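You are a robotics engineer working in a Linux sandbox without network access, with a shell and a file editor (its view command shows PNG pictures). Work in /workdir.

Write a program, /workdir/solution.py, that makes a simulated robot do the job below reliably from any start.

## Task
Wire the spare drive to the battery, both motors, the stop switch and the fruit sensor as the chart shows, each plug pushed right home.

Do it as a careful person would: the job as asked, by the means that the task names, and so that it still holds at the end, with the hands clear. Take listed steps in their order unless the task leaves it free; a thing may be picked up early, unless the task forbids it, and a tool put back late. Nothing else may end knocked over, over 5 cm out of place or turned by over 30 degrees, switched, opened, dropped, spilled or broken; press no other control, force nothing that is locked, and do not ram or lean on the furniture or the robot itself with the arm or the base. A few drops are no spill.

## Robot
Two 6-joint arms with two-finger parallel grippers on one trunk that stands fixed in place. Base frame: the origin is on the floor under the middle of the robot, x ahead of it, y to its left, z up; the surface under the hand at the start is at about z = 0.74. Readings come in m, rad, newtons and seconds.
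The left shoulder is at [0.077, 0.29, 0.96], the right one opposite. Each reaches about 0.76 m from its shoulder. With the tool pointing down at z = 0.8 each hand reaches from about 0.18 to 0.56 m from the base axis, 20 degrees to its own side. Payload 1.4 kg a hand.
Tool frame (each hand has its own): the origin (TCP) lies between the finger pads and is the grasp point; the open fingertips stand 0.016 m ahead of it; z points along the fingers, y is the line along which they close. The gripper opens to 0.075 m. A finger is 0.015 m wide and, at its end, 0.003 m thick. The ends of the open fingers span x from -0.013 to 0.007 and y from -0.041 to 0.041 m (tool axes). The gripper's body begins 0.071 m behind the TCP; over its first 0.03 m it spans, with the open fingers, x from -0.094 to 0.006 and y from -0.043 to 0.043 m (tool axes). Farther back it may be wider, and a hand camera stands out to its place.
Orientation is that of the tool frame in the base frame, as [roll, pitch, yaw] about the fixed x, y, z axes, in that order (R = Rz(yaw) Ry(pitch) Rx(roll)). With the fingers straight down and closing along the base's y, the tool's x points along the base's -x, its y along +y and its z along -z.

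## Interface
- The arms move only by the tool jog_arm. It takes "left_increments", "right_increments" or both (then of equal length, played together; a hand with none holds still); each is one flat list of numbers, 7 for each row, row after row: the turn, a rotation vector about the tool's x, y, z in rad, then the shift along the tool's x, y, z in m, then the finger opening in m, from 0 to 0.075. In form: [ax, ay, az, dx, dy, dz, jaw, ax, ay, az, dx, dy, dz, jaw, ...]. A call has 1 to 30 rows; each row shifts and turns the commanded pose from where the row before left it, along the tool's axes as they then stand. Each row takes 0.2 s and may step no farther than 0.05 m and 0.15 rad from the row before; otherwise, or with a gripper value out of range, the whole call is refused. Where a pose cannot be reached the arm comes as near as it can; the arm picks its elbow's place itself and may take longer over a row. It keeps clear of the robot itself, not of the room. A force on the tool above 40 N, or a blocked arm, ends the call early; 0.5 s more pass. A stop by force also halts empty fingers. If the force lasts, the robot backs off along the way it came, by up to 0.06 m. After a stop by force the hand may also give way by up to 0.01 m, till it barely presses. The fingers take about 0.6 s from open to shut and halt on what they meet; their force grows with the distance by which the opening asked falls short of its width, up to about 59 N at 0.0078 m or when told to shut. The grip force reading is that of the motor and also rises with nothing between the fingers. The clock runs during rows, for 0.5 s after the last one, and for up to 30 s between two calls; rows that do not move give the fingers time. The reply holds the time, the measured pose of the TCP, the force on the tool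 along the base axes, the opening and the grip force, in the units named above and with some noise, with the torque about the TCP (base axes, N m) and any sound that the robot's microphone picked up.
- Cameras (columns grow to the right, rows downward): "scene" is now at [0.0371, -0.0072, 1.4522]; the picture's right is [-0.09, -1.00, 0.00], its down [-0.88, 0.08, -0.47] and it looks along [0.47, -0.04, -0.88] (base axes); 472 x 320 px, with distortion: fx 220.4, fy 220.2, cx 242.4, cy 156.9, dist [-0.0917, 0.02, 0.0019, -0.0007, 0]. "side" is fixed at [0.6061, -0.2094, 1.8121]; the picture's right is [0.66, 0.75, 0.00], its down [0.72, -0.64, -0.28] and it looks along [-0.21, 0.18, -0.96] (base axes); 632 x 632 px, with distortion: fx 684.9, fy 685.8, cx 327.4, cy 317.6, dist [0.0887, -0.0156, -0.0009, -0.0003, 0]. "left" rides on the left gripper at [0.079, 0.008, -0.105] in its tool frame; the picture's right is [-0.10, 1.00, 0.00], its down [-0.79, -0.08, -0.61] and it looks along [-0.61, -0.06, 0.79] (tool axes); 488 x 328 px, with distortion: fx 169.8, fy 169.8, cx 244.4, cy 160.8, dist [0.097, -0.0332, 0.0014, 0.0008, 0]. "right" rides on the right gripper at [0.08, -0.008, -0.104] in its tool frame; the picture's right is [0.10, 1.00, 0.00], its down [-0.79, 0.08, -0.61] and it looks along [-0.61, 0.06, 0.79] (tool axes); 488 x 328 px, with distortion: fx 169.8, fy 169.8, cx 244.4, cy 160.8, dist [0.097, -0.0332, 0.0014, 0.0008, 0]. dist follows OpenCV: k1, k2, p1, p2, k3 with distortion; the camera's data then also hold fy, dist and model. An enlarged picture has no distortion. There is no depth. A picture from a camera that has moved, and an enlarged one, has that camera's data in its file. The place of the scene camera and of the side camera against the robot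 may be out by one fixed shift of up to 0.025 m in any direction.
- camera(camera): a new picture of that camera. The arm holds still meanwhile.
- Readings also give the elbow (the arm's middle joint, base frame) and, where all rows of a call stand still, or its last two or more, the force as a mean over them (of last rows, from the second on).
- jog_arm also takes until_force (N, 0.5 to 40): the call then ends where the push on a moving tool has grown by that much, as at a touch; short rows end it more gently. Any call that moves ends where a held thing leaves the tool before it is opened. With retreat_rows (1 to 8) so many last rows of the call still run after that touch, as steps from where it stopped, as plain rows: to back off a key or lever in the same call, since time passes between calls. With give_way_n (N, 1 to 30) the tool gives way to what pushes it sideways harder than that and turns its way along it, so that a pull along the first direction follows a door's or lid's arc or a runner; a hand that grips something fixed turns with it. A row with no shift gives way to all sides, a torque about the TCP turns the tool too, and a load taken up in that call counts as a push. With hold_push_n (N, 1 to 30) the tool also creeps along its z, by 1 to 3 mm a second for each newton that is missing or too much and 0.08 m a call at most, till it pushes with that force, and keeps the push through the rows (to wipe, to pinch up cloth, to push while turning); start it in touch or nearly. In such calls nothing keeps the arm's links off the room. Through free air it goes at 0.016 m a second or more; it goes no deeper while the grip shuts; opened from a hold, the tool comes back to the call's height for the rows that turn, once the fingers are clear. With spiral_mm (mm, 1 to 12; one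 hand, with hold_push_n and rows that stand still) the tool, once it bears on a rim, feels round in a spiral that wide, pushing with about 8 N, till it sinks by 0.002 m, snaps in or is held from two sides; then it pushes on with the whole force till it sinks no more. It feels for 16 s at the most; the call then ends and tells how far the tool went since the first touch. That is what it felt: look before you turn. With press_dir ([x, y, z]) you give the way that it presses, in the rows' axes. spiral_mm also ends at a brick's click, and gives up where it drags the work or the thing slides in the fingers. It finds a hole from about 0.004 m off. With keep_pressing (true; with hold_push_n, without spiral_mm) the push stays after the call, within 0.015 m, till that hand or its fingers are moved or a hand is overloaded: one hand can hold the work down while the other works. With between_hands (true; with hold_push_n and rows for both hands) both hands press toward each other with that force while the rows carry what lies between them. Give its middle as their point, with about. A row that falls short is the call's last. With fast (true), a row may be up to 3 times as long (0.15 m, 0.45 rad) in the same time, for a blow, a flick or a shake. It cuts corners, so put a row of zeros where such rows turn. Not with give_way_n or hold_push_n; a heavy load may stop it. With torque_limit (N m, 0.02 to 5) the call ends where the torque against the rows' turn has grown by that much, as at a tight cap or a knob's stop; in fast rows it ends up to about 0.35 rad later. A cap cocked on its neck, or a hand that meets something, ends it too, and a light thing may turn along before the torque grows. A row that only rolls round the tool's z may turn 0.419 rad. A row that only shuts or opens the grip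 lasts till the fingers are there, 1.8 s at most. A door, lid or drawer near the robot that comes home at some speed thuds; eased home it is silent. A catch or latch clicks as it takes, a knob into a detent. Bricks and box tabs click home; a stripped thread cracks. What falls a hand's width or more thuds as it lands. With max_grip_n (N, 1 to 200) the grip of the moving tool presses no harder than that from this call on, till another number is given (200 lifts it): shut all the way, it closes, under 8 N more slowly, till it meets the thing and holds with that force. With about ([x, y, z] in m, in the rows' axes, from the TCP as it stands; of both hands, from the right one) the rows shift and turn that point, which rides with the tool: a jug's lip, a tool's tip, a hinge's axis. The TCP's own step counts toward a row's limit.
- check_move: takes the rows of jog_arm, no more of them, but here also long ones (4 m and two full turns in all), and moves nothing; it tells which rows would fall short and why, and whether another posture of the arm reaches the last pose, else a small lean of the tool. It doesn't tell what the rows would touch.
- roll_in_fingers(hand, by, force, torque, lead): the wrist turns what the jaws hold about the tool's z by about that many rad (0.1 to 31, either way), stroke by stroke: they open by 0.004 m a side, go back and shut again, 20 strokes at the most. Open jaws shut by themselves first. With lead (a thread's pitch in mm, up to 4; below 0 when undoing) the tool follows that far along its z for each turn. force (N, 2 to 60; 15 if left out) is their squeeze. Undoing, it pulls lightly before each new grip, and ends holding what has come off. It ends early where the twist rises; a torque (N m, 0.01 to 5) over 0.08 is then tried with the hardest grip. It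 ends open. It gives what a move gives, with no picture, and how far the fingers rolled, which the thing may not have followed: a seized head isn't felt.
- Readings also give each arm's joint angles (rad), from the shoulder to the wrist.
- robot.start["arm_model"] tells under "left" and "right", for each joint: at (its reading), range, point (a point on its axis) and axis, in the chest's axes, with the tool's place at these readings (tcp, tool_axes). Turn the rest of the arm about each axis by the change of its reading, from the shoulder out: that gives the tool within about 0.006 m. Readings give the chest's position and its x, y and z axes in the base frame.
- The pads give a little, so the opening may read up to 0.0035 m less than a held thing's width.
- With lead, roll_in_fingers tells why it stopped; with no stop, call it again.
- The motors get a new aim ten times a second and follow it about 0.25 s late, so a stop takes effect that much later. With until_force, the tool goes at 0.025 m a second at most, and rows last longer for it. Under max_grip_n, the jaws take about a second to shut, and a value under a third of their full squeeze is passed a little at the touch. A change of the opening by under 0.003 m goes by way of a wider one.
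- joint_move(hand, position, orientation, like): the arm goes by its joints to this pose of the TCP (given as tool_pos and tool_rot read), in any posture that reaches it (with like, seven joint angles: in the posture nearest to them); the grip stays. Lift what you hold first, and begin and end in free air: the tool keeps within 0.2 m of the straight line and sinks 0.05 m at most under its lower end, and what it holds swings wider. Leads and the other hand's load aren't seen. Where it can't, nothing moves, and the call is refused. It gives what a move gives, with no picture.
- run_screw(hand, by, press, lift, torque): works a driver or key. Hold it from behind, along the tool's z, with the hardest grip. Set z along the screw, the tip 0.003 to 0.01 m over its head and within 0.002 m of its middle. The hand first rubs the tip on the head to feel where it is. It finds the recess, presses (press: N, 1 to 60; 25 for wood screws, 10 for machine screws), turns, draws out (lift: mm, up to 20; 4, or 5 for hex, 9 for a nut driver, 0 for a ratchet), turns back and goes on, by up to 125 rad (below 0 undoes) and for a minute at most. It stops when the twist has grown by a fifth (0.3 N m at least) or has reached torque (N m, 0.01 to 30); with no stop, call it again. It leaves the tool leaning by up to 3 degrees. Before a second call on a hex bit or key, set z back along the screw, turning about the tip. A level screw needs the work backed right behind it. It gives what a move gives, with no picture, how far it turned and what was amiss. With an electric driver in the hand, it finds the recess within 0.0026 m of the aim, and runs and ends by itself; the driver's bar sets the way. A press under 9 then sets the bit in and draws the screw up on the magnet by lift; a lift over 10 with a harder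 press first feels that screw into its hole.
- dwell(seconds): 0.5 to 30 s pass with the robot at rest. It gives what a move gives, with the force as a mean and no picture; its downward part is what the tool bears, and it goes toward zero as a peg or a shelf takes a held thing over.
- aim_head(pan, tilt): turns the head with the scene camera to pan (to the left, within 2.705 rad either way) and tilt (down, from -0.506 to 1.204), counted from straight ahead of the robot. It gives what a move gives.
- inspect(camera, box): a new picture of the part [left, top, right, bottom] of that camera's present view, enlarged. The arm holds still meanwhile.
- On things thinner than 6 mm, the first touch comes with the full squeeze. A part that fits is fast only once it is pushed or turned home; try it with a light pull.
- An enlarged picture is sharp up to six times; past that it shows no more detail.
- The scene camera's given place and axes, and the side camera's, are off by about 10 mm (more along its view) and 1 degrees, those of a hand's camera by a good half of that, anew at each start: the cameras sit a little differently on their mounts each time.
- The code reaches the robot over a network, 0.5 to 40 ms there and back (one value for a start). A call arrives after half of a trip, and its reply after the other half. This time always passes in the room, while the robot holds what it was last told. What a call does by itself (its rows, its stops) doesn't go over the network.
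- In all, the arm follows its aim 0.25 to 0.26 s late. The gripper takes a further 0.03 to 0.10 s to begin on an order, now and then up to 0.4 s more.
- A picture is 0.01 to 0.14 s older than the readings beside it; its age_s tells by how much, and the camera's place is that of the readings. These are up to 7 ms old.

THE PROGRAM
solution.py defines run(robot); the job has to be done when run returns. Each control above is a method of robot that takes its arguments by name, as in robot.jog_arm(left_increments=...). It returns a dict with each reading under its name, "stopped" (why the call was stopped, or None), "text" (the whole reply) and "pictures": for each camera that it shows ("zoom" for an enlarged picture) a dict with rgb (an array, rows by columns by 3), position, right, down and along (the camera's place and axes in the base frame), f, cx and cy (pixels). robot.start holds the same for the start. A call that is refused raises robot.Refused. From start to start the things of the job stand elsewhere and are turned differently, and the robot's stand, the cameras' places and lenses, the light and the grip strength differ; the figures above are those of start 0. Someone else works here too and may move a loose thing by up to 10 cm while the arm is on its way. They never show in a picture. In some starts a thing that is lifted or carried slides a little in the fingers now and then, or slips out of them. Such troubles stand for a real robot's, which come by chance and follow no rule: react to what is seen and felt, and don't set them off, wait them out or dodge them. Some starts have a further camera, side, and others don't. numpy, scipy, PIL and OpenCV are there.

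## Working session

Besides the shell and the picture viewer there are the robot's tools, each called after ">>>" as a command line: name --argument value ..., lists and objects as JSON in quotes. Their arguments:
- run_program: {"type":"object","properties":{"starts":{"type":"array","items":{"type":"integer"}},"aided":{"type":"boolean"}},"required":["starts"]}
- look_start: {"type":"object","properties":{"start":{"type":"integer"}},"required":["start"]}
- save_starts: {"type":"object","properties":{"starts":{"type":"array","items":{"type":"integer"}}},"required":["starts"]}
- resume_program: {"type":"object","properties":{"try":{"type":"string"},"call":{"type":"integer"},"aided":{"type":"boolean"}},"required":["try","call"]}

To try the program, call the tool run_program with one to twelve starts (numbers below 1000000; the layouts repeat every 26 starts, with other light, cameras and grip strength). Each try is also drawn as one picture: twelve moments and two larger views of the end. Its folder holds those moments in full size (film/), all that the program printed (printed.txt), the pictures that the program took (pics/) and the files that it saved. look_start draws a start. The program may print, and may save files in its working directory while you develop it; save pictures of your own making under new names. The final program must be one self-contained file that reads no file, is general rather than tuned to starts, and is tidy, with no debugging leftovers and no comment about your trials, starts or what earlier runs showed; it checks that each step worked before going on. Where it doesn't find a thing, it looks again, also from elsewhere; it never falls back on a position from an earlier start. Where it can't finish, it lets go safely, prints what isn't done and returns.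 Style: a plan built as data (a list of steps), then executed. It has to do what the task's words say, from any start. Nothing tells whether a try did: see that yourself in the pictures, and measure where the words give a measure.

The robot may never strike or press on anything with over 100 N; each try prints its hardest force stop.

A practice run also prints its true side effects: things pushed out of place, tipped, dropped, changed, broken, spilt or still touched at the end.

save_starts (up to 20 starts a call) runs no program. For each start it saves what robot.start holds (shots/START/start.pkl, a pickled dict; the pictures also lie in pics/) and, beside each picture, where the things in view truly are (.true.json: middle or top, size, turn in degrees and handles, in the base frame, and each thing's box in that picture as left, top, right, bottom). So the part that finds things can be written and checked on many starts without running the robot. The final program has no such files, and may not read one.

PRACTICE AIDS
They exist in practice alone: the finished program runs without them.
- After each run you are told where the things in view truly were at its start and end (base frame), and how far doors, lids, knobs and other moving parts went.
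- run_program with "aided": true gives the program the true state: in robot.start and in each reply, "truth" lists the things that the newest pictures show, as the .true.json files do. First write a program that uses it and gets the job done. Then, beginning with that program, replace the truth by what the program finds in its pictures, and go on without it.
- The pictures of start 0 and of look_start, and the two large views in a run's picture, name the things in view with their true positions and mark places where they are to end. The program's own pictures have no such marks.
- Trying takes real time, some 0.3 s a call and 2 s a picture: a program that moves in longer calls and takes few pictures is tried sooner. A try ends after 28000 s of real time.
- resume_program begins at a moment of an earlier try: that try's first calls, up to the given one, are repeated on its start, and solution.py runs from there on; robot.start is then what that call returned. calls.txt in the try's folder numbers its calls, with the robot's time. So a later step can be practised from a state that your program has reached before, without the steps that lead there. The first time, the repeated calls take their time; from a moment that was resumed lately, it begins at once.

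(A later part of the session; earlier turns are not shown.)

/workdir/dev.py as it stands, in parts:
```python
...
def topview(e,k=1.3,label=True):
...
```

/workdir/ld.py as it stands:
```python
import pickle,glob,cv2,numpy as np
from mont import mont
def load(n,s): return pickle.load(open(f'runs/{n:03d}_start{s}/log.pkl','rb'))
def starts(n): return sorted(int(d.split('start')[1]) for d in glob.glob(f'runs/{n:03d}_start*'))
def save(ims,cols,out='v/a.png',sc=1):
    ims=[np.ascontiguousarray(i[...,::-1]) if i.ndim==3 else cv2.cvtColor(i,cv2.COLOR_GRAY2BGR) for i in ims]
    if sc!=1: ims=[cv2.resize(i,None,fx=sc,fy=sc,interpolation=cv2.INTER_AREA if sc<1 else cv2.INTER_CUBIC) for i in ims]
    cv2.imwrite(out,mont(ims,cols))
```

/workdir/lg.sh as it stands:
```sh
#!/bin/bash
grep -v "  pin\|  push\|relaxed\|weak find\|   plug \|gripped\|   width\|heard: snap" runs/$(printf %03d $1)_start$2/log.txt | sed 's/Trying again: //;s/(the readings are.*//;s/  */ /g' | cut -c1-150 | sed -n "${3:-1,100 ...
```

View /workdir/v/a.png

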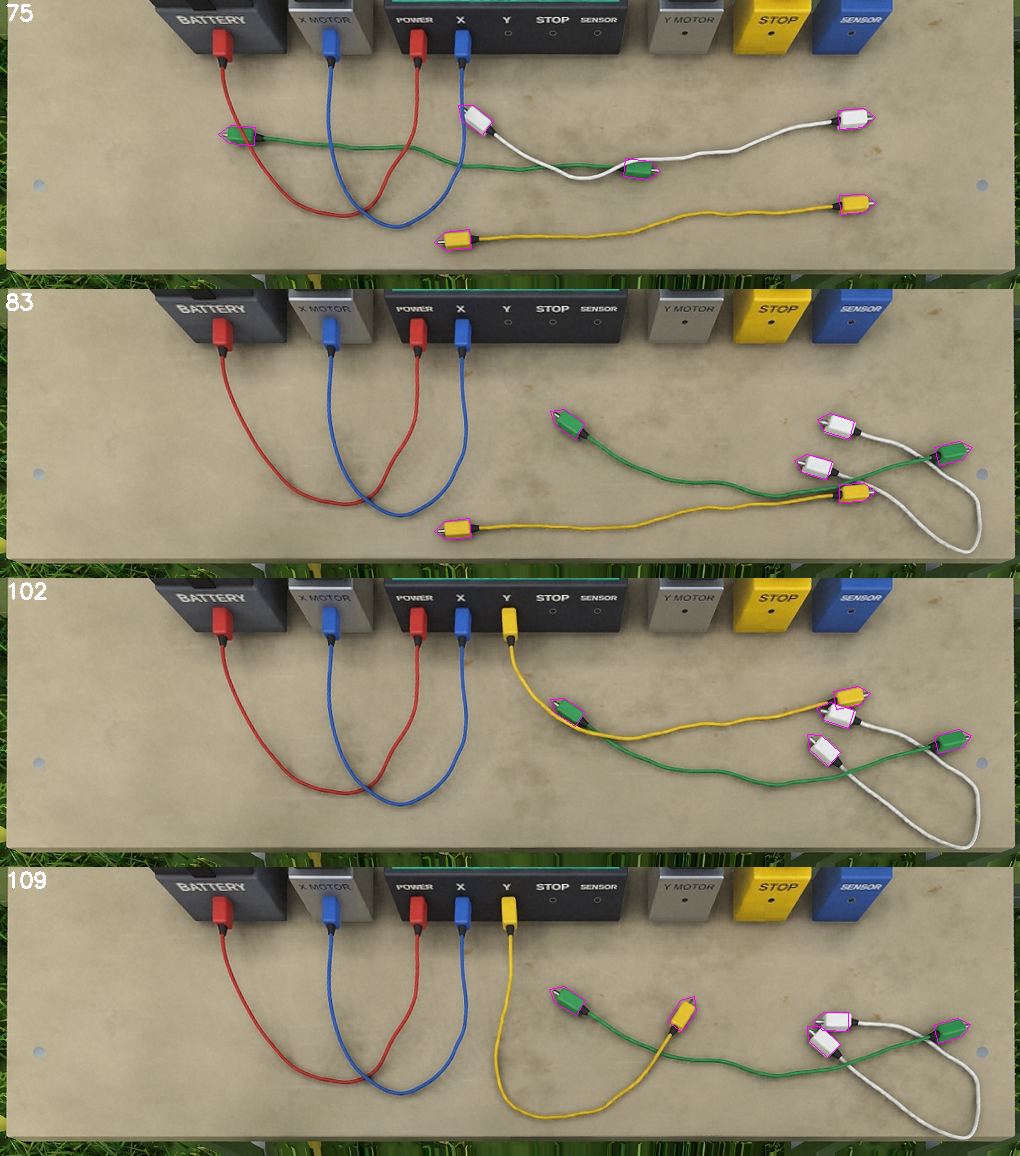

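```bash
cd /workdir && ./lg.sh 33 2096 1,200 | grep -v "aloft\|cal \|search\|survey" | cut -c1-135 | sed -n 3,18p; grep -B3 "blocked" runs/033_start2095/log.txt | grep -v PRINT | cut -c1-110; python - <<'EOF'
from dev import *
L=load(33,2096);S=[e for e in L if e['k']=='survey']
ims=[topview(e,0.55) for e in S[2:10]]
cv2.imwrite('v/a.png',np.vstack([np.hstack(ims[i:i+2]) for i in range(0,8,2)])[...,::-1])
EOF
```

```text
30 MOVE call 158 insert left red [ -8 2 75 -129 484 8] cov [] grasp 0.0 -> battery [ 75 -130 320] None
47 MOVE call 204 lay_down right blue [-10 -12 90 -56 78 8] cov [] grasp 0.0 -> None [ 0 -80 -80] [ 0 -386 -80 -520]
55 MOVE call 238 lay_down right blue [ 8 -8 -72 -76 -468 8] cov [14] grasp 0.0 -> None [ -15 -90 -120] [ 0 -48 -100 -520]
63 MOVE call 268 insert left blue [-12 -6 21 -83 -96 8] cov [] grasp 1.2 -> X port [ -90 -140 60] [ 0 -468 -130 500]
69 PRINT Setback with the blue lead: the left arm is held back.
73 MOVE call 300 lay_down right blue [ 7 -8 -73 -134 -254 8] cov [14] grasp 1.5 -> None [ 0 -80 -80] [ 0 -254 -80 -520]
83 MOVE call 331 lay_down right blue [ -8 -6 34 -75 -54 8] cov [] grasp 1.5 -> None [ 0 -80 -80] [ 0 -478 -80 -520]
93 MOVE call 367 insert left blue [-11 -9 52 -72 -35 8] cov [] grasp 1.9 -> X port [ -90 -140 60] [ 0 -464 -130 500]
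99 PRINT Setback with the blue lead: the left arm is held back.
103 MOVE call 409 lay_down right blue [ 2 -2 -33 -134 -243 8] cov [] grasp 1.5 -> None [ 0 -80 -80] [ 0 -244 -80 -520]
113 MOVE call 444 insert left blue [-12 -4 14 -79 -77 8] cov [] grasp 0.8 -> X port [ -90 -140 60] [ 0 -418 -130 500]
128 NO ENTRY
139 MOVE call 512 insert left blue [ 10 -2 30 -130 406 8] cov [] grasp 0.0 -> X motor [ 60 -120 220] None
156 MOVE call 554 lay_down left green [ -11 -12 93 -104 447 8] cov [] grasp 0.0 -> None [-60 -80 -80] [ 22 470 -150 494]
164 MOVE call 590 lay_down right green [ 8 -6 -65 -71 -85 8] cov [] grasp 0.0 -> None [ -90 -100 -480] [ 0 364 -90 50]
173 MOVE call 629 insert right yellow [ -5 -8 -94 -221 -436 8] cov [] grasp 0.0 -> Y port [ 45 -90 60] [ -84 -520 -150 -440]
95    pin [ 4.2 -0.8 -0. ] -> [3.2 0.6 0. ] F [-6.  -2.2  0.1] 3
96    push [11  0  0] 14
97    TEXT heard: snap
98    TEXT stopped in row 3 (right hand): the arm was blocked; the commanded pose is now the measured one
--
137    push [ 7.  -3.4  2.5] 
138    pin [-10.5   1.4  -1.3] -> [-12.    2.6  -3.1] F [-11.3   4.4  -1.2] 1
139    push [ 8.  -3.1  3.7] 
140    TEXT stopped in row 5 (right hand): the arm was blocked (hand on something outside); the commanded pose
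```

View /workdir/v/a.png

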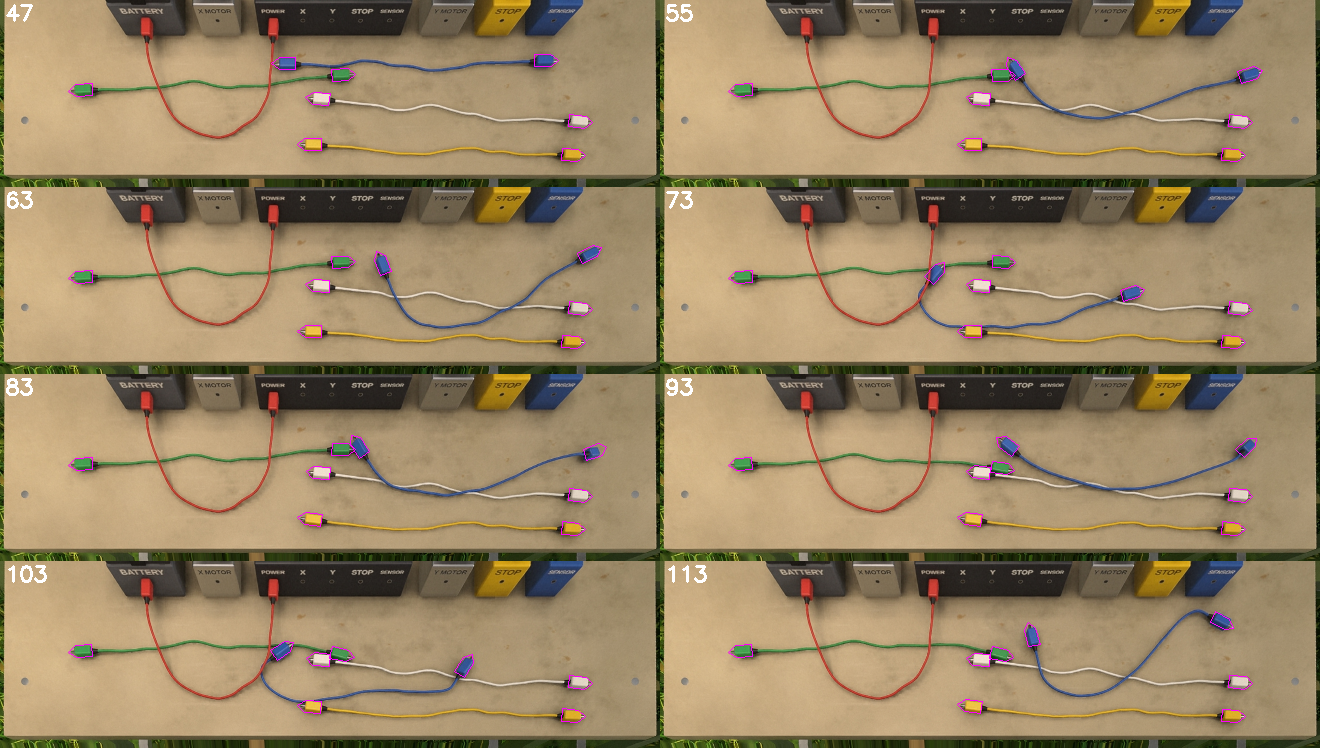

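```bash
cd /workdir && ls && wc -l src/*.py && cat mk.sh && cat mkfinal.py
```

```text
ba.pkl
ba.py
ba2.pkl
ba2.py
base0.py
dev.py
devrun.py
emb.py
exp1.py
exp10.py
exp2.py
exp3.py
exp4.py
exp5.py
exp6.py
exp7.py
exp8.py
exp9.py
final_v1.py
geo1.py
kin.py
kinlib.py
lay.pkl
ld.py
lg.sh
mk.sh
mkfinal.py
mont.py
pics
q.py
runs
shots
show.py
snaps.py
solution.py
src
src_v1
src_v2
src_v3
src_v4
src_v5
src_v6
start0
sv.py
t1.py
t10.py
t11.py
t12.py
t13.py
t14.py
t15.py
t16.py
t17.py
t18.py
t19.py
t2.pkl
t2.py
t20.py
t21.py
t22.py
t23.py
t24.pkl
t24.py
t25.py
t26.py
t27.py
t28.py
t29.py
t3.py
t30.py
t31.py
t32.py
t33.py
t34.py
t35.py
t36.py
t37.py
t38.py
t39.py
t4.py
t40.py
t41.py
t5.py
t6.py
t7.py
t8.pkl
t8.py
t9.py
v
x1.py
x2.py
  130 src/a_head.py
  106 src/b_view.py
  131 src/c_row.py
  137 src/c_splug.py
  163 src/d_arm.py
  226 src/e_hand.py
  182 src/f_survey.py
  342 src/g_plan.py
  314 src/h_work.py
 1731 total
#!/bin/bash
cat src/[a-h]_*.py devrun.py $1 > solution.py
import glob,re,ast,collections
parts=[open(f).read().strip('\n') for f in sorted(glob.glob('src/[a-h]_*.py'))]
s='\n\n\n'.join(parts)+'\n'
s=re.sub(r'\n{4,}','\n\n\n',s)
s=re.sub(r'\n{3,}(    +\S)',r'\n\n\1',s)
s=re.sub(r'(\n# -{20,}[^\n]*\n)\n+(def|class)',r'\1\n\2',s)
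open('solution.py','w').write(s)
tree=ast.parse(s)
names=collections.Counter(re.findall(r'[A-Za-z_]\w*',re.sub(r'""".*?"""|#[^\n]*','',s,flags=re.S)))
defs=set()
for n in ast.walk(tree):
    if isinstance(n,(ast.FunctionDef,ast.ClassDef)): defs.add(n.name)
    if isinstance(n,ast.Name) and isinstance(n.ctx,ast.Store): defs.add(n.id)
    if isinstance(n,ast.Attribute) and isinstance(n.ctx,ast.Store): defs.add(n.attr)
    if isinstance(n,ast.alias): defs.add(n.asname or n.name)
print('once:',[d for d in defs if names[d]<2])
for f in ast.walk(tree):
    if isinstance(f,ast.FunctionDef):
        ld={n.id for n in ast.walk(f) if isinstance(n,ast.Name) and isinstance(n.ctx,ast.Load)}
        st={n.id for n in ast.walk(f) if isinstance(n,ast.Name) and isinstance(n.ctx,ast.Store)}|{a.arg for a in f.args.args}
        if st-ld-{'_','self'}: print('unused in',f.name,st-ld-{'_','self'})
print('long:',[(i+1,len(l)) for i,l in enumerate(s.split('\n')) if len(l)>100 or l!=l.rstrip()],'lines',s.count('\n'))
```

```bash
cd /workdir && cat src/a_*.py src/b_*.py src/c_*.py
```

```text
"""Wires the packer drive to the battery, both motors, the stop switch and the fruit sensor.

Places are given in the bench frame: its origin is on the table under the drive's middle port,
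x points into the fronts of the units, y to the left along their row and z up. A pose is a 4 x 4
matrix. A plug's frame has its origin in the middle of its body and x along its pin.
"""
from collections import namedtuple
from contextlib import suppress
from itertools import product, takewhile

import cv2
import numpy as np
from scipy.optimize import least_squares
from scipy.sparse import coo_matrix
from scipy.sparse.csgraph import dijkstra
from scipy.spatial.distance import cdist
from scipy.spatial.transform import Rotation
from scipy.special import softmax

# ---------------------------------------------------------------- the job and its parts

# The wiring chart: for each lead, the port of the drive and the unit.
CHART = {
    "red": ("POWER port", "battery"),
    "blue": ("X port", "X motor"),
    "yellow": ("Y port", "Y motor"),
    "white": ("STOP port", "stop switch"),
    "green": ("SENSOR port", "fruit sensor"),
}
LEAD_COLOURS = list(CHART)
COLOUR_AT = {name: colour for colour, names in CHART.items() for name in names}

# The units, screwed down in one row. `top` is the box of what stands on a unit: x, half width, z.
Unit = namedtuple("Unit", "y width height depth rgb top")
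BATTERY = Unit(0.320, 0.110, 0.078, 0.070, (75, 75, 82), (0.000, 0.055, 0.094))
X_MOTOR = Unit(0.198, 0.070, 0.074, 0.069, (150, 143, 130), (0.005, 0.029, 0.122))
DRIVE = Unit(0.000, 0.2595, 0.079, 0.072, (42, 40, 46), (0.030, 0.125, 0.092))
Y_MOTOR = X_MOTOR._replace(y=-0.198)
STOP = Unit(-0.295, 0.062, 0.074, 0.060, (200, 155, 20), (0.008, 0.022, 0.102))
SENSOR = Unit(-0.385, 0.056, 0.074, 0.050, (35, 75, 140), (0.015, 0.010, 0.114))
UNITS = [BATTERY, X_MOTOR, DRIVE, Y_MOTOR, STOP, SENSOR]
UNIT_ROUNDING = 0.0035
TABLE_RGB = (190, 172, 140)
TABLE_Z = 0.74
TABLE_FRONT, TABLE_HALF_WIDTH = -0.255, 0.588
CABLE_LENGTH = 0.42
LEAD_LENGTH = 0.47  # from the middle of one plug to that of the other

Socket = namedtuple("Socket", "unit place")
SOCKETS = {name: Socket(unit, np.array([0.0, unit.y + y, 0.040])) for name, unit, y in [
    ("battery", BATTERY, 0), ("X motor", X_MOTOR, 0), ("POWER port", DRIVE, 0.10),
    ("X port", DRIVE, 0.05), ("Y port", DRIVE, 0), ("STOP port", DRIVE, -0.05),
    ("SENSOR port", DRIVE, -0.10), ("Y motor", Y_MOTOR, 0), ("stop switch", STOP, 0),
    ("fruit sensor", SENSOR, 0)]}
HOLE_RADIUS, RIM_RADIUS = 0.0033, 0.0039


class Setback(Exception):
    """A step went wrong, so that the table has to be looked at anew."""


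# ---------------------------------------------------------------- geometry

inv = np.linalg.inv
norm = np.linalg.norm


def pose(rotation=np.eye(3), place=(0, 0, 0)):
    result = np.eye(4)
    result[:3, :3], result[:3, 3] = rotation, place
    return result


def turn(x=0.0, y=0.0, z=0.0):
    return pose(Rotation.from_rotvec([x, y, z]).as_matrix())


def shift(x=0.0, y=0.0, z=0.0):
    return pose(place=(x, y, z))


def nudge(six):
    """The pose for a rotation vector followed by a shift."""
    return pose(Rotation.from_rotvec(six[:3]).as_matrix(), six[3:6])


def gap(first, second):
    """What leads from one pose to another, in the axes of the first: the inverse of nudge."""
    step = inv(first) @ second
    return np.r_[Rotation.from_matrix(step[:3, :3]).as_rotvec(), step[:3, 3]]


def apply(frame, points):
    return np.asarray(points) @ frame[:3, :3].T + frame[:3, 3]


def corners(middle, half_size):
    return middle + np.array(list(product((-1, 1), repeat=3))) * half_size


def unit_length(vectors):
    return vectors / norm(vectors, axis=-1, keepdims=True)


def spread(radians, metres):
    return np.r_[np.broadcast_to(radians, 3), np.broadcast_to(metres, 3)]


def fit_pose(start, misfit, prior, doubt, outlier):
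    """The pose near `start` with the least misfit; `prior` is trusted within `doubt`."""
    def residuals(six):
        trial = start @ nudge(six)
        errors = misfit(trial)
        softened = outlier * np.sign(errors) * np.sqrt(np.log1p((errors / outlier) ** 2))
        return np.r_[softened, gap(prior, trial) / doubt]

    found = least_squares(residuals, np.zeros(6), x_scale=spread(1.0, 0.1), max_nfev=25)
    return start @ nudge(found.x)



def minimise(costs_of, count):
    """The six numbers, each of about size 1, with the least cost, by ever narrower trials."""
    random = np.random.default_rng(0)
    trials = random.standard_normal((4 * count, 6))
    for _ in range(8):
        best = trials[np.argsort(costs_of(trials))[:35]]
        middle = best[:10].mean(axis=0)
        trials = random.multivariate_normal(middle, 1.3 * np.cov(best.T), count)
    return middle

# ---------------------------------------------------------------- pictures

def sample(image, pixels):
    """The image at an array of pixel places with two or more leading axes."""
    grid = pixels.astype(np.float32).reshape(len(pixels), -1, 2)
    values = cv2.remap(image, grid, None, cv2.INTER_LINEAR, borderMode=cv2.BORDER_REPLICATE)
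    return values.reshape(pixels.shape[:-1] + image.shape[2:])


def peak_offset(before, at, after):
    """Where between its neighbours a sampled peak truly lies."""
    return np.clip(0.5 * (before - after) / np.minimum(before - 2 * at + after, -1e-9), -1, 1)


class Sightings(namedtuple("Sightings", "points normals offsets weights")):
    """Points of a thing, each seen `offset` along `normal` in a picture of focal length 1."""

    def misfit(self, to_camera):
        points = apply(to_camera, self.points)
        along = (points[:, :2] / points[:, 2:] * self.normals).sum(axis=1)
        return (along - self.offsets) * self.weights


class View:
    """An enlarged picture, which is free of distortion. `blind` marks what the gripper hides."""

    def __init__(self, picture):
        self.rgb = picture["rgb"].astype(np.float32)
        self.f = picture["f"]
        self.centre = np.array([picture["cx"], picture["cy"]])
        axes = np.column_stack([picture["right"], picture["down"], picture["along"]])
        self.told_pose = pose(Rotation.from_matrix(axes).as_matrix(), picture["position"])
        self.blind = np.zeros(self.rgb.shape[:2], np.uint8)

    def pixels(self, points):
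        """Projects points given in the camera's frame."""
        return points[..., :2] / np.maximum(points[..., 2:], 1e-3) * self.f + self.centre

    def rays(self, pixels):
        flat = (np.asarray(pixels, float) - self.centre) / self.f
        return np.concatenate([flat, np.ones_like(flat[..., :1])], axis=-1)

    def shows(self, pixels, margin=2):
        size = np.array(self.rgb.shape[1::-1]) - 1
        within = ((pixels > margin) & (pixels < size - margin)).all(axis=-1)
        column, row = np.moveaxis(np.clip(pixels, 0, size).astype(int), -1, 0)
        return within & (self.blind[row, column] == 0)

    def mask_out(self, points, margin):
        """Marks the outline of these camera-frame points as hidden; `margin` is an angle."""
        points = np.column_stack([points[:, :2], np.maximum(points[:, 2], 0.01)])
        outline = cv2.convexHull(np.clip(self.pixels(points), -8000, 8000).astype(np.int32))
        cv2.fillConvexPoly(self.blind, outline, 1)
        cv2.polylines(self.blind, [outline], True, 1, int(2 * margin * self.f) + 1)

    def edges(self, pixels, normals, reach):
        """How far along each normal the strongest edge near each pixel lies, and its strength."""
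        steps = np.arange(-reach - 1, reach + 1.01, 0.5)
        across = steps[None, :, None, None] * normals[:, None, None]
        along = np.arange(-2, 3)[None, None, :, None] * (normals[:, ::-1] * [1, -1])[:, None, None]
        profile = sample(self.rgb, pixels[:, None, None] + across + along).mean(axis=2)
        profile /= profile.mean(axis=(1, 2), keepdims=True) + 30
        slope, steps = norm(profile[:, 2:] - profile[:, :-2], axis=-1), steps[1:-1]
        best = np.argmax(slope * np.exp(-0.5 * (steps / reach) ** 2), axis=1)
        best = np.clip(best, 1, len(steps) - 2)
        around = [slope[np.arange(len(best)), best + k] for k in (-1, 0, 1)]
        return steps[best] + 0.5 * peak_offset(*around), around[1]


    def sight_edges(self, to_camera, points, tangents, reach):
        """Measures a thing's edges near where they are expected; `reach` is an angle."""
        reach = max(2.0, reach * self.f)
        pixels = self.pixels(apply(to_camera, points))
        along = self.pixels(apply(to_camera, points + 1e-4 * tangents)) - pixels
        keep = self.shows(pixels, reach + 4)
        if not keep.any():
            return Sightings(np.zeros((0, 3)), np.zeros((0, 2)), np.zeros(0), np.zeros(0))
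        normals = unit_length(along[keep])[:, ::-1] * [1, -1]
        distances, strengths = self.edges(pixels[keep], normals, reach)
        offsets = (self.rays(pixels[keep])[:, :2] * normals).sum(axis=1) + distances / self.f
        return Sightings(points[keep], normals, offsets, (strengths > 0.05) * self.f / 0.8)


class Camera:
    def __init__(self, robot, name):
        self.robot, self.name = robot, name
        picture = robot.start["pictures"][name]
        self.size = np.array(picture["rgb"].shape[1::-1])
        self.lens = np.array([[picture["f"], 0, picture["cx"]],
                              [0, picture.get("fy", picture["f"]), picture["cy"]], [0, 0, 1]])
        self.distortion = np.array(picture.get("dist", np.zeros(5)), float)

    def look(self, points=None):
        """A picture enlarged on these points of the camera's frame, or of the whole view."""
        low, high = np.zeros(2), self.size
        if points is not None:
            flat = np.clip(points[:, :2] / np.maximum(points[:, 2:], 1e-3), -1.5, 1.5)
            pixels = cv2.projectPoints(np.c_[flat, np.ones(len(flat))], np.zeros(3), np.zeros(3),
                                       self.lens, self.distortion)[0][:, 0]
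            size = self.size * np.clip((np.ptp(pixels, axis=0) / self.size).max(), 1 / 6, 1)
            middle = (pixels.min(axis=0) + pixels.max(axis=0)) / 2
            low = np.clip(middle - size / 2, 0, self.size - size)
            high = np.minimum(low + size, self.size)
        reply = self.robot.inspect(camera=self.name, box=[float(v) for v in (*low, *high)])
        return View(reply["pictures"]["zoom"])

# ---------------------------------------------------------------- finding the row of units

def unit_boxes():
    """Low and high corners of the units, followed by those of what stands on them."""
    low = [(0, u.y - u.width / 2, 0) for u in UNITS]
    high = [(u.depth, u.y + u.width / 2, u.height) for u in UNITS]
    low += [(u.top[0], u.y - u.top[1], u.height) for u in UNITS]
    high += [(u.depth, u.y + u.top[1], u.top[2]) for u in UNITS]
    return np.array(low), np.array(high)


def colour_spots():
    """Points on the units' fronts and on the table round them, with their usual log colour."""
    spots = []
    for unit in UNITS:
        across = unit.y + np.linspace(-1, 1, int(unit.width / 0.009)) * (unit.width / 2 - 0.004)
        spots += [((0, y, z), unit.rgb) for y in across for z in (0.005, 0.016, 0.03, 0.05, 0.069)]
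        spots += [((x, y, 0), TABLE_RGB) for y in across for x in (-0.006, -0.02)]
        spots += [((x, unit.y + side * (unit.width / 2 + 0.012), 0), TABLE_RGB)
                  for side in (-1, 1) for x in (-0.006, 0, 0.006)]
    places, colours = zip(*spots)
    return np.array(places), np.log(np.array(colours) + 20.0)


def rounded_edges():
    """Points on the axes of the units' upright and lower edges, their two faces, and the unit."""
    edges = []
    for index in range(len(UNITS)):
        low, size = BOX_LOW[index], BOX_HIGH[index] - BOX_LOW[index]
        for axis, sides in product(range(3), product((0, 1), repeat=2)):
            others = [k for k in range(3) if k != axis]
            if axis != 2 and sides[1] == 1:
                continue
            faces = np.eye(3)[others] * (2 * np.array(sides)[:, None] - 1)
            for along in np.arange(0.006, size[axis] - 0.005, 0.005):
                place = low - UNIT_ROUNDING * faces.sum(axis=0)
                place[others] += size[others] * sides
                place[axis] += along
                edges.append((place, *faces, index))
    return [np.array(column) for column in zip(*edges)]


BOX_LOW, BOX_HIGH = unit_boxes()
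SPOT_PLACES, SPOT_COLOURS = colour_spots()
EDGE_PLACES, EDGE_FACE_A, EDGE_FACE_B, EDGE_UNIT = rounded_edges()


def match_colours(view, camera, doubt):
    """Rough camera pose: the one within `doubt` (bench axes) at which the row's colours fit."""
    image = cv2.GaussianBlur(np.log(view.rgb + 20), (0, 0), 1.5)
    eye = camera[:3, 3]

    def costs_of(trials):
        turns = Rotation.from_rotvec(trials[:, :3] * doubt[:3]).as_matrix() @ camera[:3, :3]
        pixels = view.pixels((SPOT_PLACES - eye - (trials[:, 3:] * doubt[3:])[:, None]) @ turns)
        seen = view.shows(pixels)
        count = seen.sum(axis=1)
        errors = (sample(image, pixels) - SPOT_COLOURS) * seen[..., None]
        errors -= errors.sum(axis=1, keepdims=True) / np.maximum(count, 1)[:, None, None]
        costs = (np.minimum(norm(errors, axis=-1), 0.8) * seen).sum(axis=1)
        return (costs + 0.8 * 20) / (count + 20) + 0.002 * (trials ** 2).sum(axis=1)

    six = minimise(costs_of, 1000) * doubt
    return pose(turn(*six[:3])[:3, :3] @ camera[:3, :3], eye + six[3:])


def find_socket(view, camera, name, reach):
    """The ray (camera frame) to a socket's rim, sought within `reach` of its place, or None."""
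    unit, place = SOCKETS[name]
    cell = 0.0002
    half, small = int((0.0055 + reach) / cell), int(0.0055 / cell)
    steps = np.arange(-half, half + 1) * cell
    front = place + np.stack(np.broadcast_arrays(0, steps[None], steps[:, None]), axis=-1)
    pixels = view.pixels(apply(inv(camera), front))
    if not view.shows(pixels[half, half], margin=0.004 * view.f / norm(place - camera[:3, 3])):
        return None
    radius = np.hypot(*np.meshgrid(*[np.arange(-small, small + 1) * cell] * 2))
    pattern = np.select([radius < HOLE_RADIUS, radius < RIM_RADIUS], [45, 150], np.mean(unit.rgb))
    blur = 0.7 / norm(pixels[[half, half + 1], [half + 1, half]] - pixels[half, half], axis=1)
    pattern = cv2.GaussianBlur(pattern.astype(np.float32), (0, 0), blur[0], sigmaY=blur[1])
    scores = cv2.matchTemplate(sample(view.rgb.mean(axis=2), pixels), pattern, cv2.TM_CCOEFF_NORMED)
    _, score, _, (column, row) = cv2.minMaxLoc(scores)
    if score < 0.6 or not 0 < min(column, row) <= max(column, row) < len(scores) - 1:
        return None
    y = column + peak_offset(*scores[row, column - 1:column + 2]) + small - half
    z = row + peak_offset(*scores[row - 1:row + 2, column]) + small - half
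    found = apply(inv(camera), place + [0, y * cell, z * cell])
    return found / found[2]


def sight_sockets(view, camera, names, reach):
    rays = {name: find_socket(view, camera, name, reach) for name in names}
    rays = {name: ray for name, ray in rays.items() if ray is not None}
    points = np.array([SOCKETS[name].place for name in rays for _ in "uv"]).reshape(-1, 3)
    offsets = np.array([ray[:2] for ray in rays.values()]).ravel()
    weights = np.full(len(offsets), view.f / 0.25)
    return Sightings(points, np.tile(np.eye(2), (len(rays), 1)), offsets, weights), set(rays)


def sight_outlines(view, camera, reach):
    """Measures those edges of the units that stand out against the table or the background."""
    eye = camera[:3, 3]
    sight = EDGE_PLACES - eye
    tangents = np.cross(EDGE_FACE_A, EDGE_FACE_B)
    outward = unit_length(np.cross(tangents, sight))
    outward *= np.sign((outward * (EDGE_FACE_A + EDGE_FACE_B)).sum(axis=1))[:, None]
    points = EDGE_PLACES + UNIT_ROUNDING * outward
    on_outline = (sight * EDGE_FACE_A).sum(axis=1) * (sight * EDGE_FACE_B).sum(axis=1) < 0
    ends = [(box[:, None] - eye) / (points - eye) for box in (BOX_LOW - 1e-3, BOX_HIGH + 1e-3)]
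    crossed = np.minimum(*ends).max(axis=-1) < np.maximum(*ends).min(axis=-1)
    crossed[EDGE_UNIT, np.arange(len(points))] = False
    keep = on_outline & ~crossed.any(axis=0)
    return view.sight_edges(inv(camera), points[keep], tangents[keep], reach / norm(eye[[0, 2]]))


def locate_camera(views, camera, prior, doubt, names, reaches):
    """Camera pose from the sockets `names` and the units' edges, and the sockets that fit it."""
    for socket_reach, edge_reach in reaches:
        parts = [sight_sockets(view, camera, names, socket_reach)[0] for view in views]
        if edge_reach:
            parts += [sight_outlines(view, camera, edge_reach) for view in views]
        seen = Sightings(*map(np.concatenate, zip(*parts)))
        camera = fit_pose(camera, lambda trial: seen.misfit(inv(trial)), prior, doubt,
                          outlier=socket_reach / 0.001)
    return camera, set().union(*[sight_sockets(view, camera, names, 0.001)[1] for view in views])


WIDE_SEARCH = [(0.010, 0), (0.006, 0.004), (0.003, 0.0025), (0.002, 0.0015)]
NEAR_SEARCH = [(0.005, 0), (0.003, 0.002), (0.002, 0.0015)]


# ---------------------------------------------------------------- finding plugs

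PLUG_HALF = np.array([0.015, 0.008, 0.008])
PLUG_ROUNDING = 0.0028
PIN_TIP = 0.025
BOOT_RINGS = [(-0.015, 0.005), (-0.025, 0.003)]  # the black cone behind the body: x, radius

# How things look, matt and with a sheen, where the table looks like TABLE_RGB.
PALETTE = {
    "red": [(200, 35, 30), (218, 79, 70)],
    "blue": [(30, 85, 195), (74, 118, 209)],
    "yellow": [(240, 190, 15), (255, 220, 72)],
    "white": [(256, 255, 252)],
    "green": [(25, 145, 65), (75, 171, 97)],
    "black": [(60, 58, 58)],
    "table": [TABLE_RGB],
}


class Colours:
    """Tells the colours of the palette apart in one camera, whose tint is read off the table."""

    def __init__(self, view, camera):
        spots = np.stack(np.meshgrid(np.arange(-0.22, -0.03, 0.004), np.arange(-0.4, 0.4, 0.004),
                                     [0.0]), axis=-1)[:, :, 0]
        pixels = view.pixels(apply(inv(camera), spots))
        self.tint = np.median(sample(view.rgb, pixels)[view.shows(pixels)], axis=0) / TABLE_RGB
        cube = self.features(np.array(list(product(range(2, 256, 4), repeat=3)), np.float32))
        distances = []
        for name, looks in PALETTE.items():
            darkest, brightest = 0.4 if name == "white" else 0.3, 1.15 if name == "table" else 1.25
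            shades = np.geomspace(darkest, brightest, 9)[:, None, None]
            looks = self.features(np.minimum(shades * looks * self.tint, 255).reshape(-1, 3))
            distances.append(cdist(cube, looks, "sqeuclidean").min(axis=1))
        self.shares = dict(zip(PALETTE, softmax(-np.array(distances, np.float32) / 0.01, axis=0)))

    @staticmethod
    def features(rgb):
        return np.log(rgb + 25) @ [[0.25, 0.71, 0.41], [0.25, -0.71, 0.41], [0.25, 0, -0.82]]

    def maps(self, rgb):
        """For each name in the palette, how surely each pixel has that colour."""
        cells = (cv2.GaussianBlur(rgb, (0, 0), 0.8) / 4).astype(int) @ [64 * 64, 64, 1]
        return {name: shares[cells] for name, shares in self.shares.items()}

    def outshines_table(self, rgb):
        """Tells a white cable from the grey fringes of the others."""
        return rgb.mean(axis=2) > min(1.1 * np.mean(self.tint * TABLE_RGB), 240)


def other_leads(maps, colour):
    return sum(maps[name] for name in LEAD_COLOURS if name != colour)


def outline(points, eye, rounding):
    """Points along the outline of the rounded hull of `points`, their tangents and normals."""
    sight = unit_length(points.mean(axis=0) - eye)
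    plane = np.linalg.svd(sight[None])[2][1:]
    flat = (points - eye) @ plane.T / ((points - eye) @ sight)[:, None]
    hull = points[cv2.convexHull(flat.astype(np.float32), returnPoints=False).ravel()]
    sides = np.roll(hull, -1, axis=0) - hull
    outward = unit_length(np.cross(sides, hull - eye))
    outward *= np.sign((outward * (hull - points.mean(axis=0))).sum(axis=1))[:, None]
    places, normals = [], []
    for first, side, normal, before in zip(hull, sides, outward, np.roll(outward, 1, axis=0)):
        count = int(norm(np.cross(side, sight)) / 0.001) + 1
        places += [first + side * (step + 0.5) / count for step in range(count)]
        normals += [normal] * count
        if rounding:
            places.append(first)
            normals.append(unit_length(normal + before))
    places = places + rounding * np.array(normals)
    return places, unit_length(np.cross(normals, places - eye)), np.array(normals)


def plug_outlines(eye):
    """What `eye` sees of the outlines of a plug's body and of its boot."""
    angles = np.linspace(0, 2 * np.pi, 20, endpoint=False)
    rings = np.array([(x, r * np.cos(a), r * np.sin(a)) for x, r in BOOT_RINGS for a in angles])
    body = outline(corners(np.zeros(3), PLUG_HALF - PLUG_ROUNDING), eye, PLUG_ROUNDING)
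    boot = outline(rings, eye, 0)
    along = np.arange(-0.04, -0.0149, 0.001)
    radii = np.interp(along, *np.transpose(BOOT_RINGS[::-1])) + 0.0005
    off_axis = np.cross(unit_length(body[0] - eye)[:, None], np.outer(along, [1, 0, 0]) - eye)
    clear = (norm(off_axis, axis=-1) > radii).all(axis=1)
    rays = boot[0] - eye
    at_back = eye + rays * (-PLUG_HALF[0] - eye[0]) / rays[:, :1]
    hidden = (eye[0] > -PLUG_HALF[0]) & (abs(at_back[:, 1:]) < PLUG_HALF[1:]).all(axis=1)
    in_sight = ~hidden & (boot[0][:, 0] > -0.023)
    return [part[clear] for part in body], [part[in_sight] for part in boot]


def search_plug(view, maps, colour, to_camera, doubt):
    """The pose within `doubt` at which a plug's shape covers its colour best, and how well.

    Other leads may lie over the plug, so their colours count half in the search.
    """
    (body, _, outward), (boot, _, off_boot) = plug_outlines(inv(to_camera)[:3, 3])

    def rate(trials, hidden):
        terms = [(body - 0.001 * outward, maps[colour] + hidden, 0.5),
                 (body * [0.7, 0.4, 0.4], maps[colour] + hidden, 0.2),
                 (body + 0.001 * outward, maps[colour], -0.5),
                 (boot - 0.001 * off_boot, maps["black"] + hidden, 0.3),
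                 (boot + 0.001 * off_boot, maps["black"], -0.2)]
        turns = to_camera[:3, :3] @ Rotation.from_rotvec(trials[:, :3] * doubt[:3]).as_matrix()
        places = apply(to_camera, trials[:, 3:] * doubt[3:])[:, None]
        return sum(weight * sample(image, view.pixels(points @ turns.transpose(0, 2, 1) + places))
                   .mean(axis=1) for points, image, weight in terms if len(points))

    hidden = other_leads(maps, colour) / 2
    best = minimise(lambda trials: 0.004 * (trials ** 2).sum(axis=1) - rate(trials, hidden), 400)
    return to_camera @ nudge(best * doubt), rate(best[None], 0)[0]


def fit_plug(view, to_camera, prior, doubt):
    """The plug's pose in the camera's frame from its edges, and the share of them that fit."""
    for reach in (0.0015, 0.001, 0.0006):
        points, tangents, _ = map(np.concatenate, zip(*plug_outlines(inv(to_camera)[:3, 3])))
        seen = view.sight_edges(to_camera, points, tangents, reach / norm(to_camera[:3, 3]))
        seen = seen._replace(weights=seen.weights / 2)
        to_camera = fit_pose(to_camera, seen.misfit, prior, doubt, outlier=reach / 0.0006)
    return to_camera, np.sum((abs(seen.misfit(to_camera)) < 1) & (seen.weights > 0)) / len(points)


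def find_plug(view, colours, colour, guess, doubt):
    """The pose of a plug of this colour within `doubt` of `guess` (camera frame), or None.

    A glaring top face looks like a tilt, so a search with the pitch held is made as well.
    """
    maps = colours.maps(view.rgb)
    finds = [search_plug(view, maps, colour, guess, doubt * [1, pitch, 1, 1, 1, 1])
             for pitch in (1, 0.15)]
    fits = [fit_plug(view, found, guess, doubt) for found, score in finds if score > 0.25]
    found, share = max(fits, key=lambda fit: fit[1], default=(None, 0))
    return found if share > 0.45 else None
```

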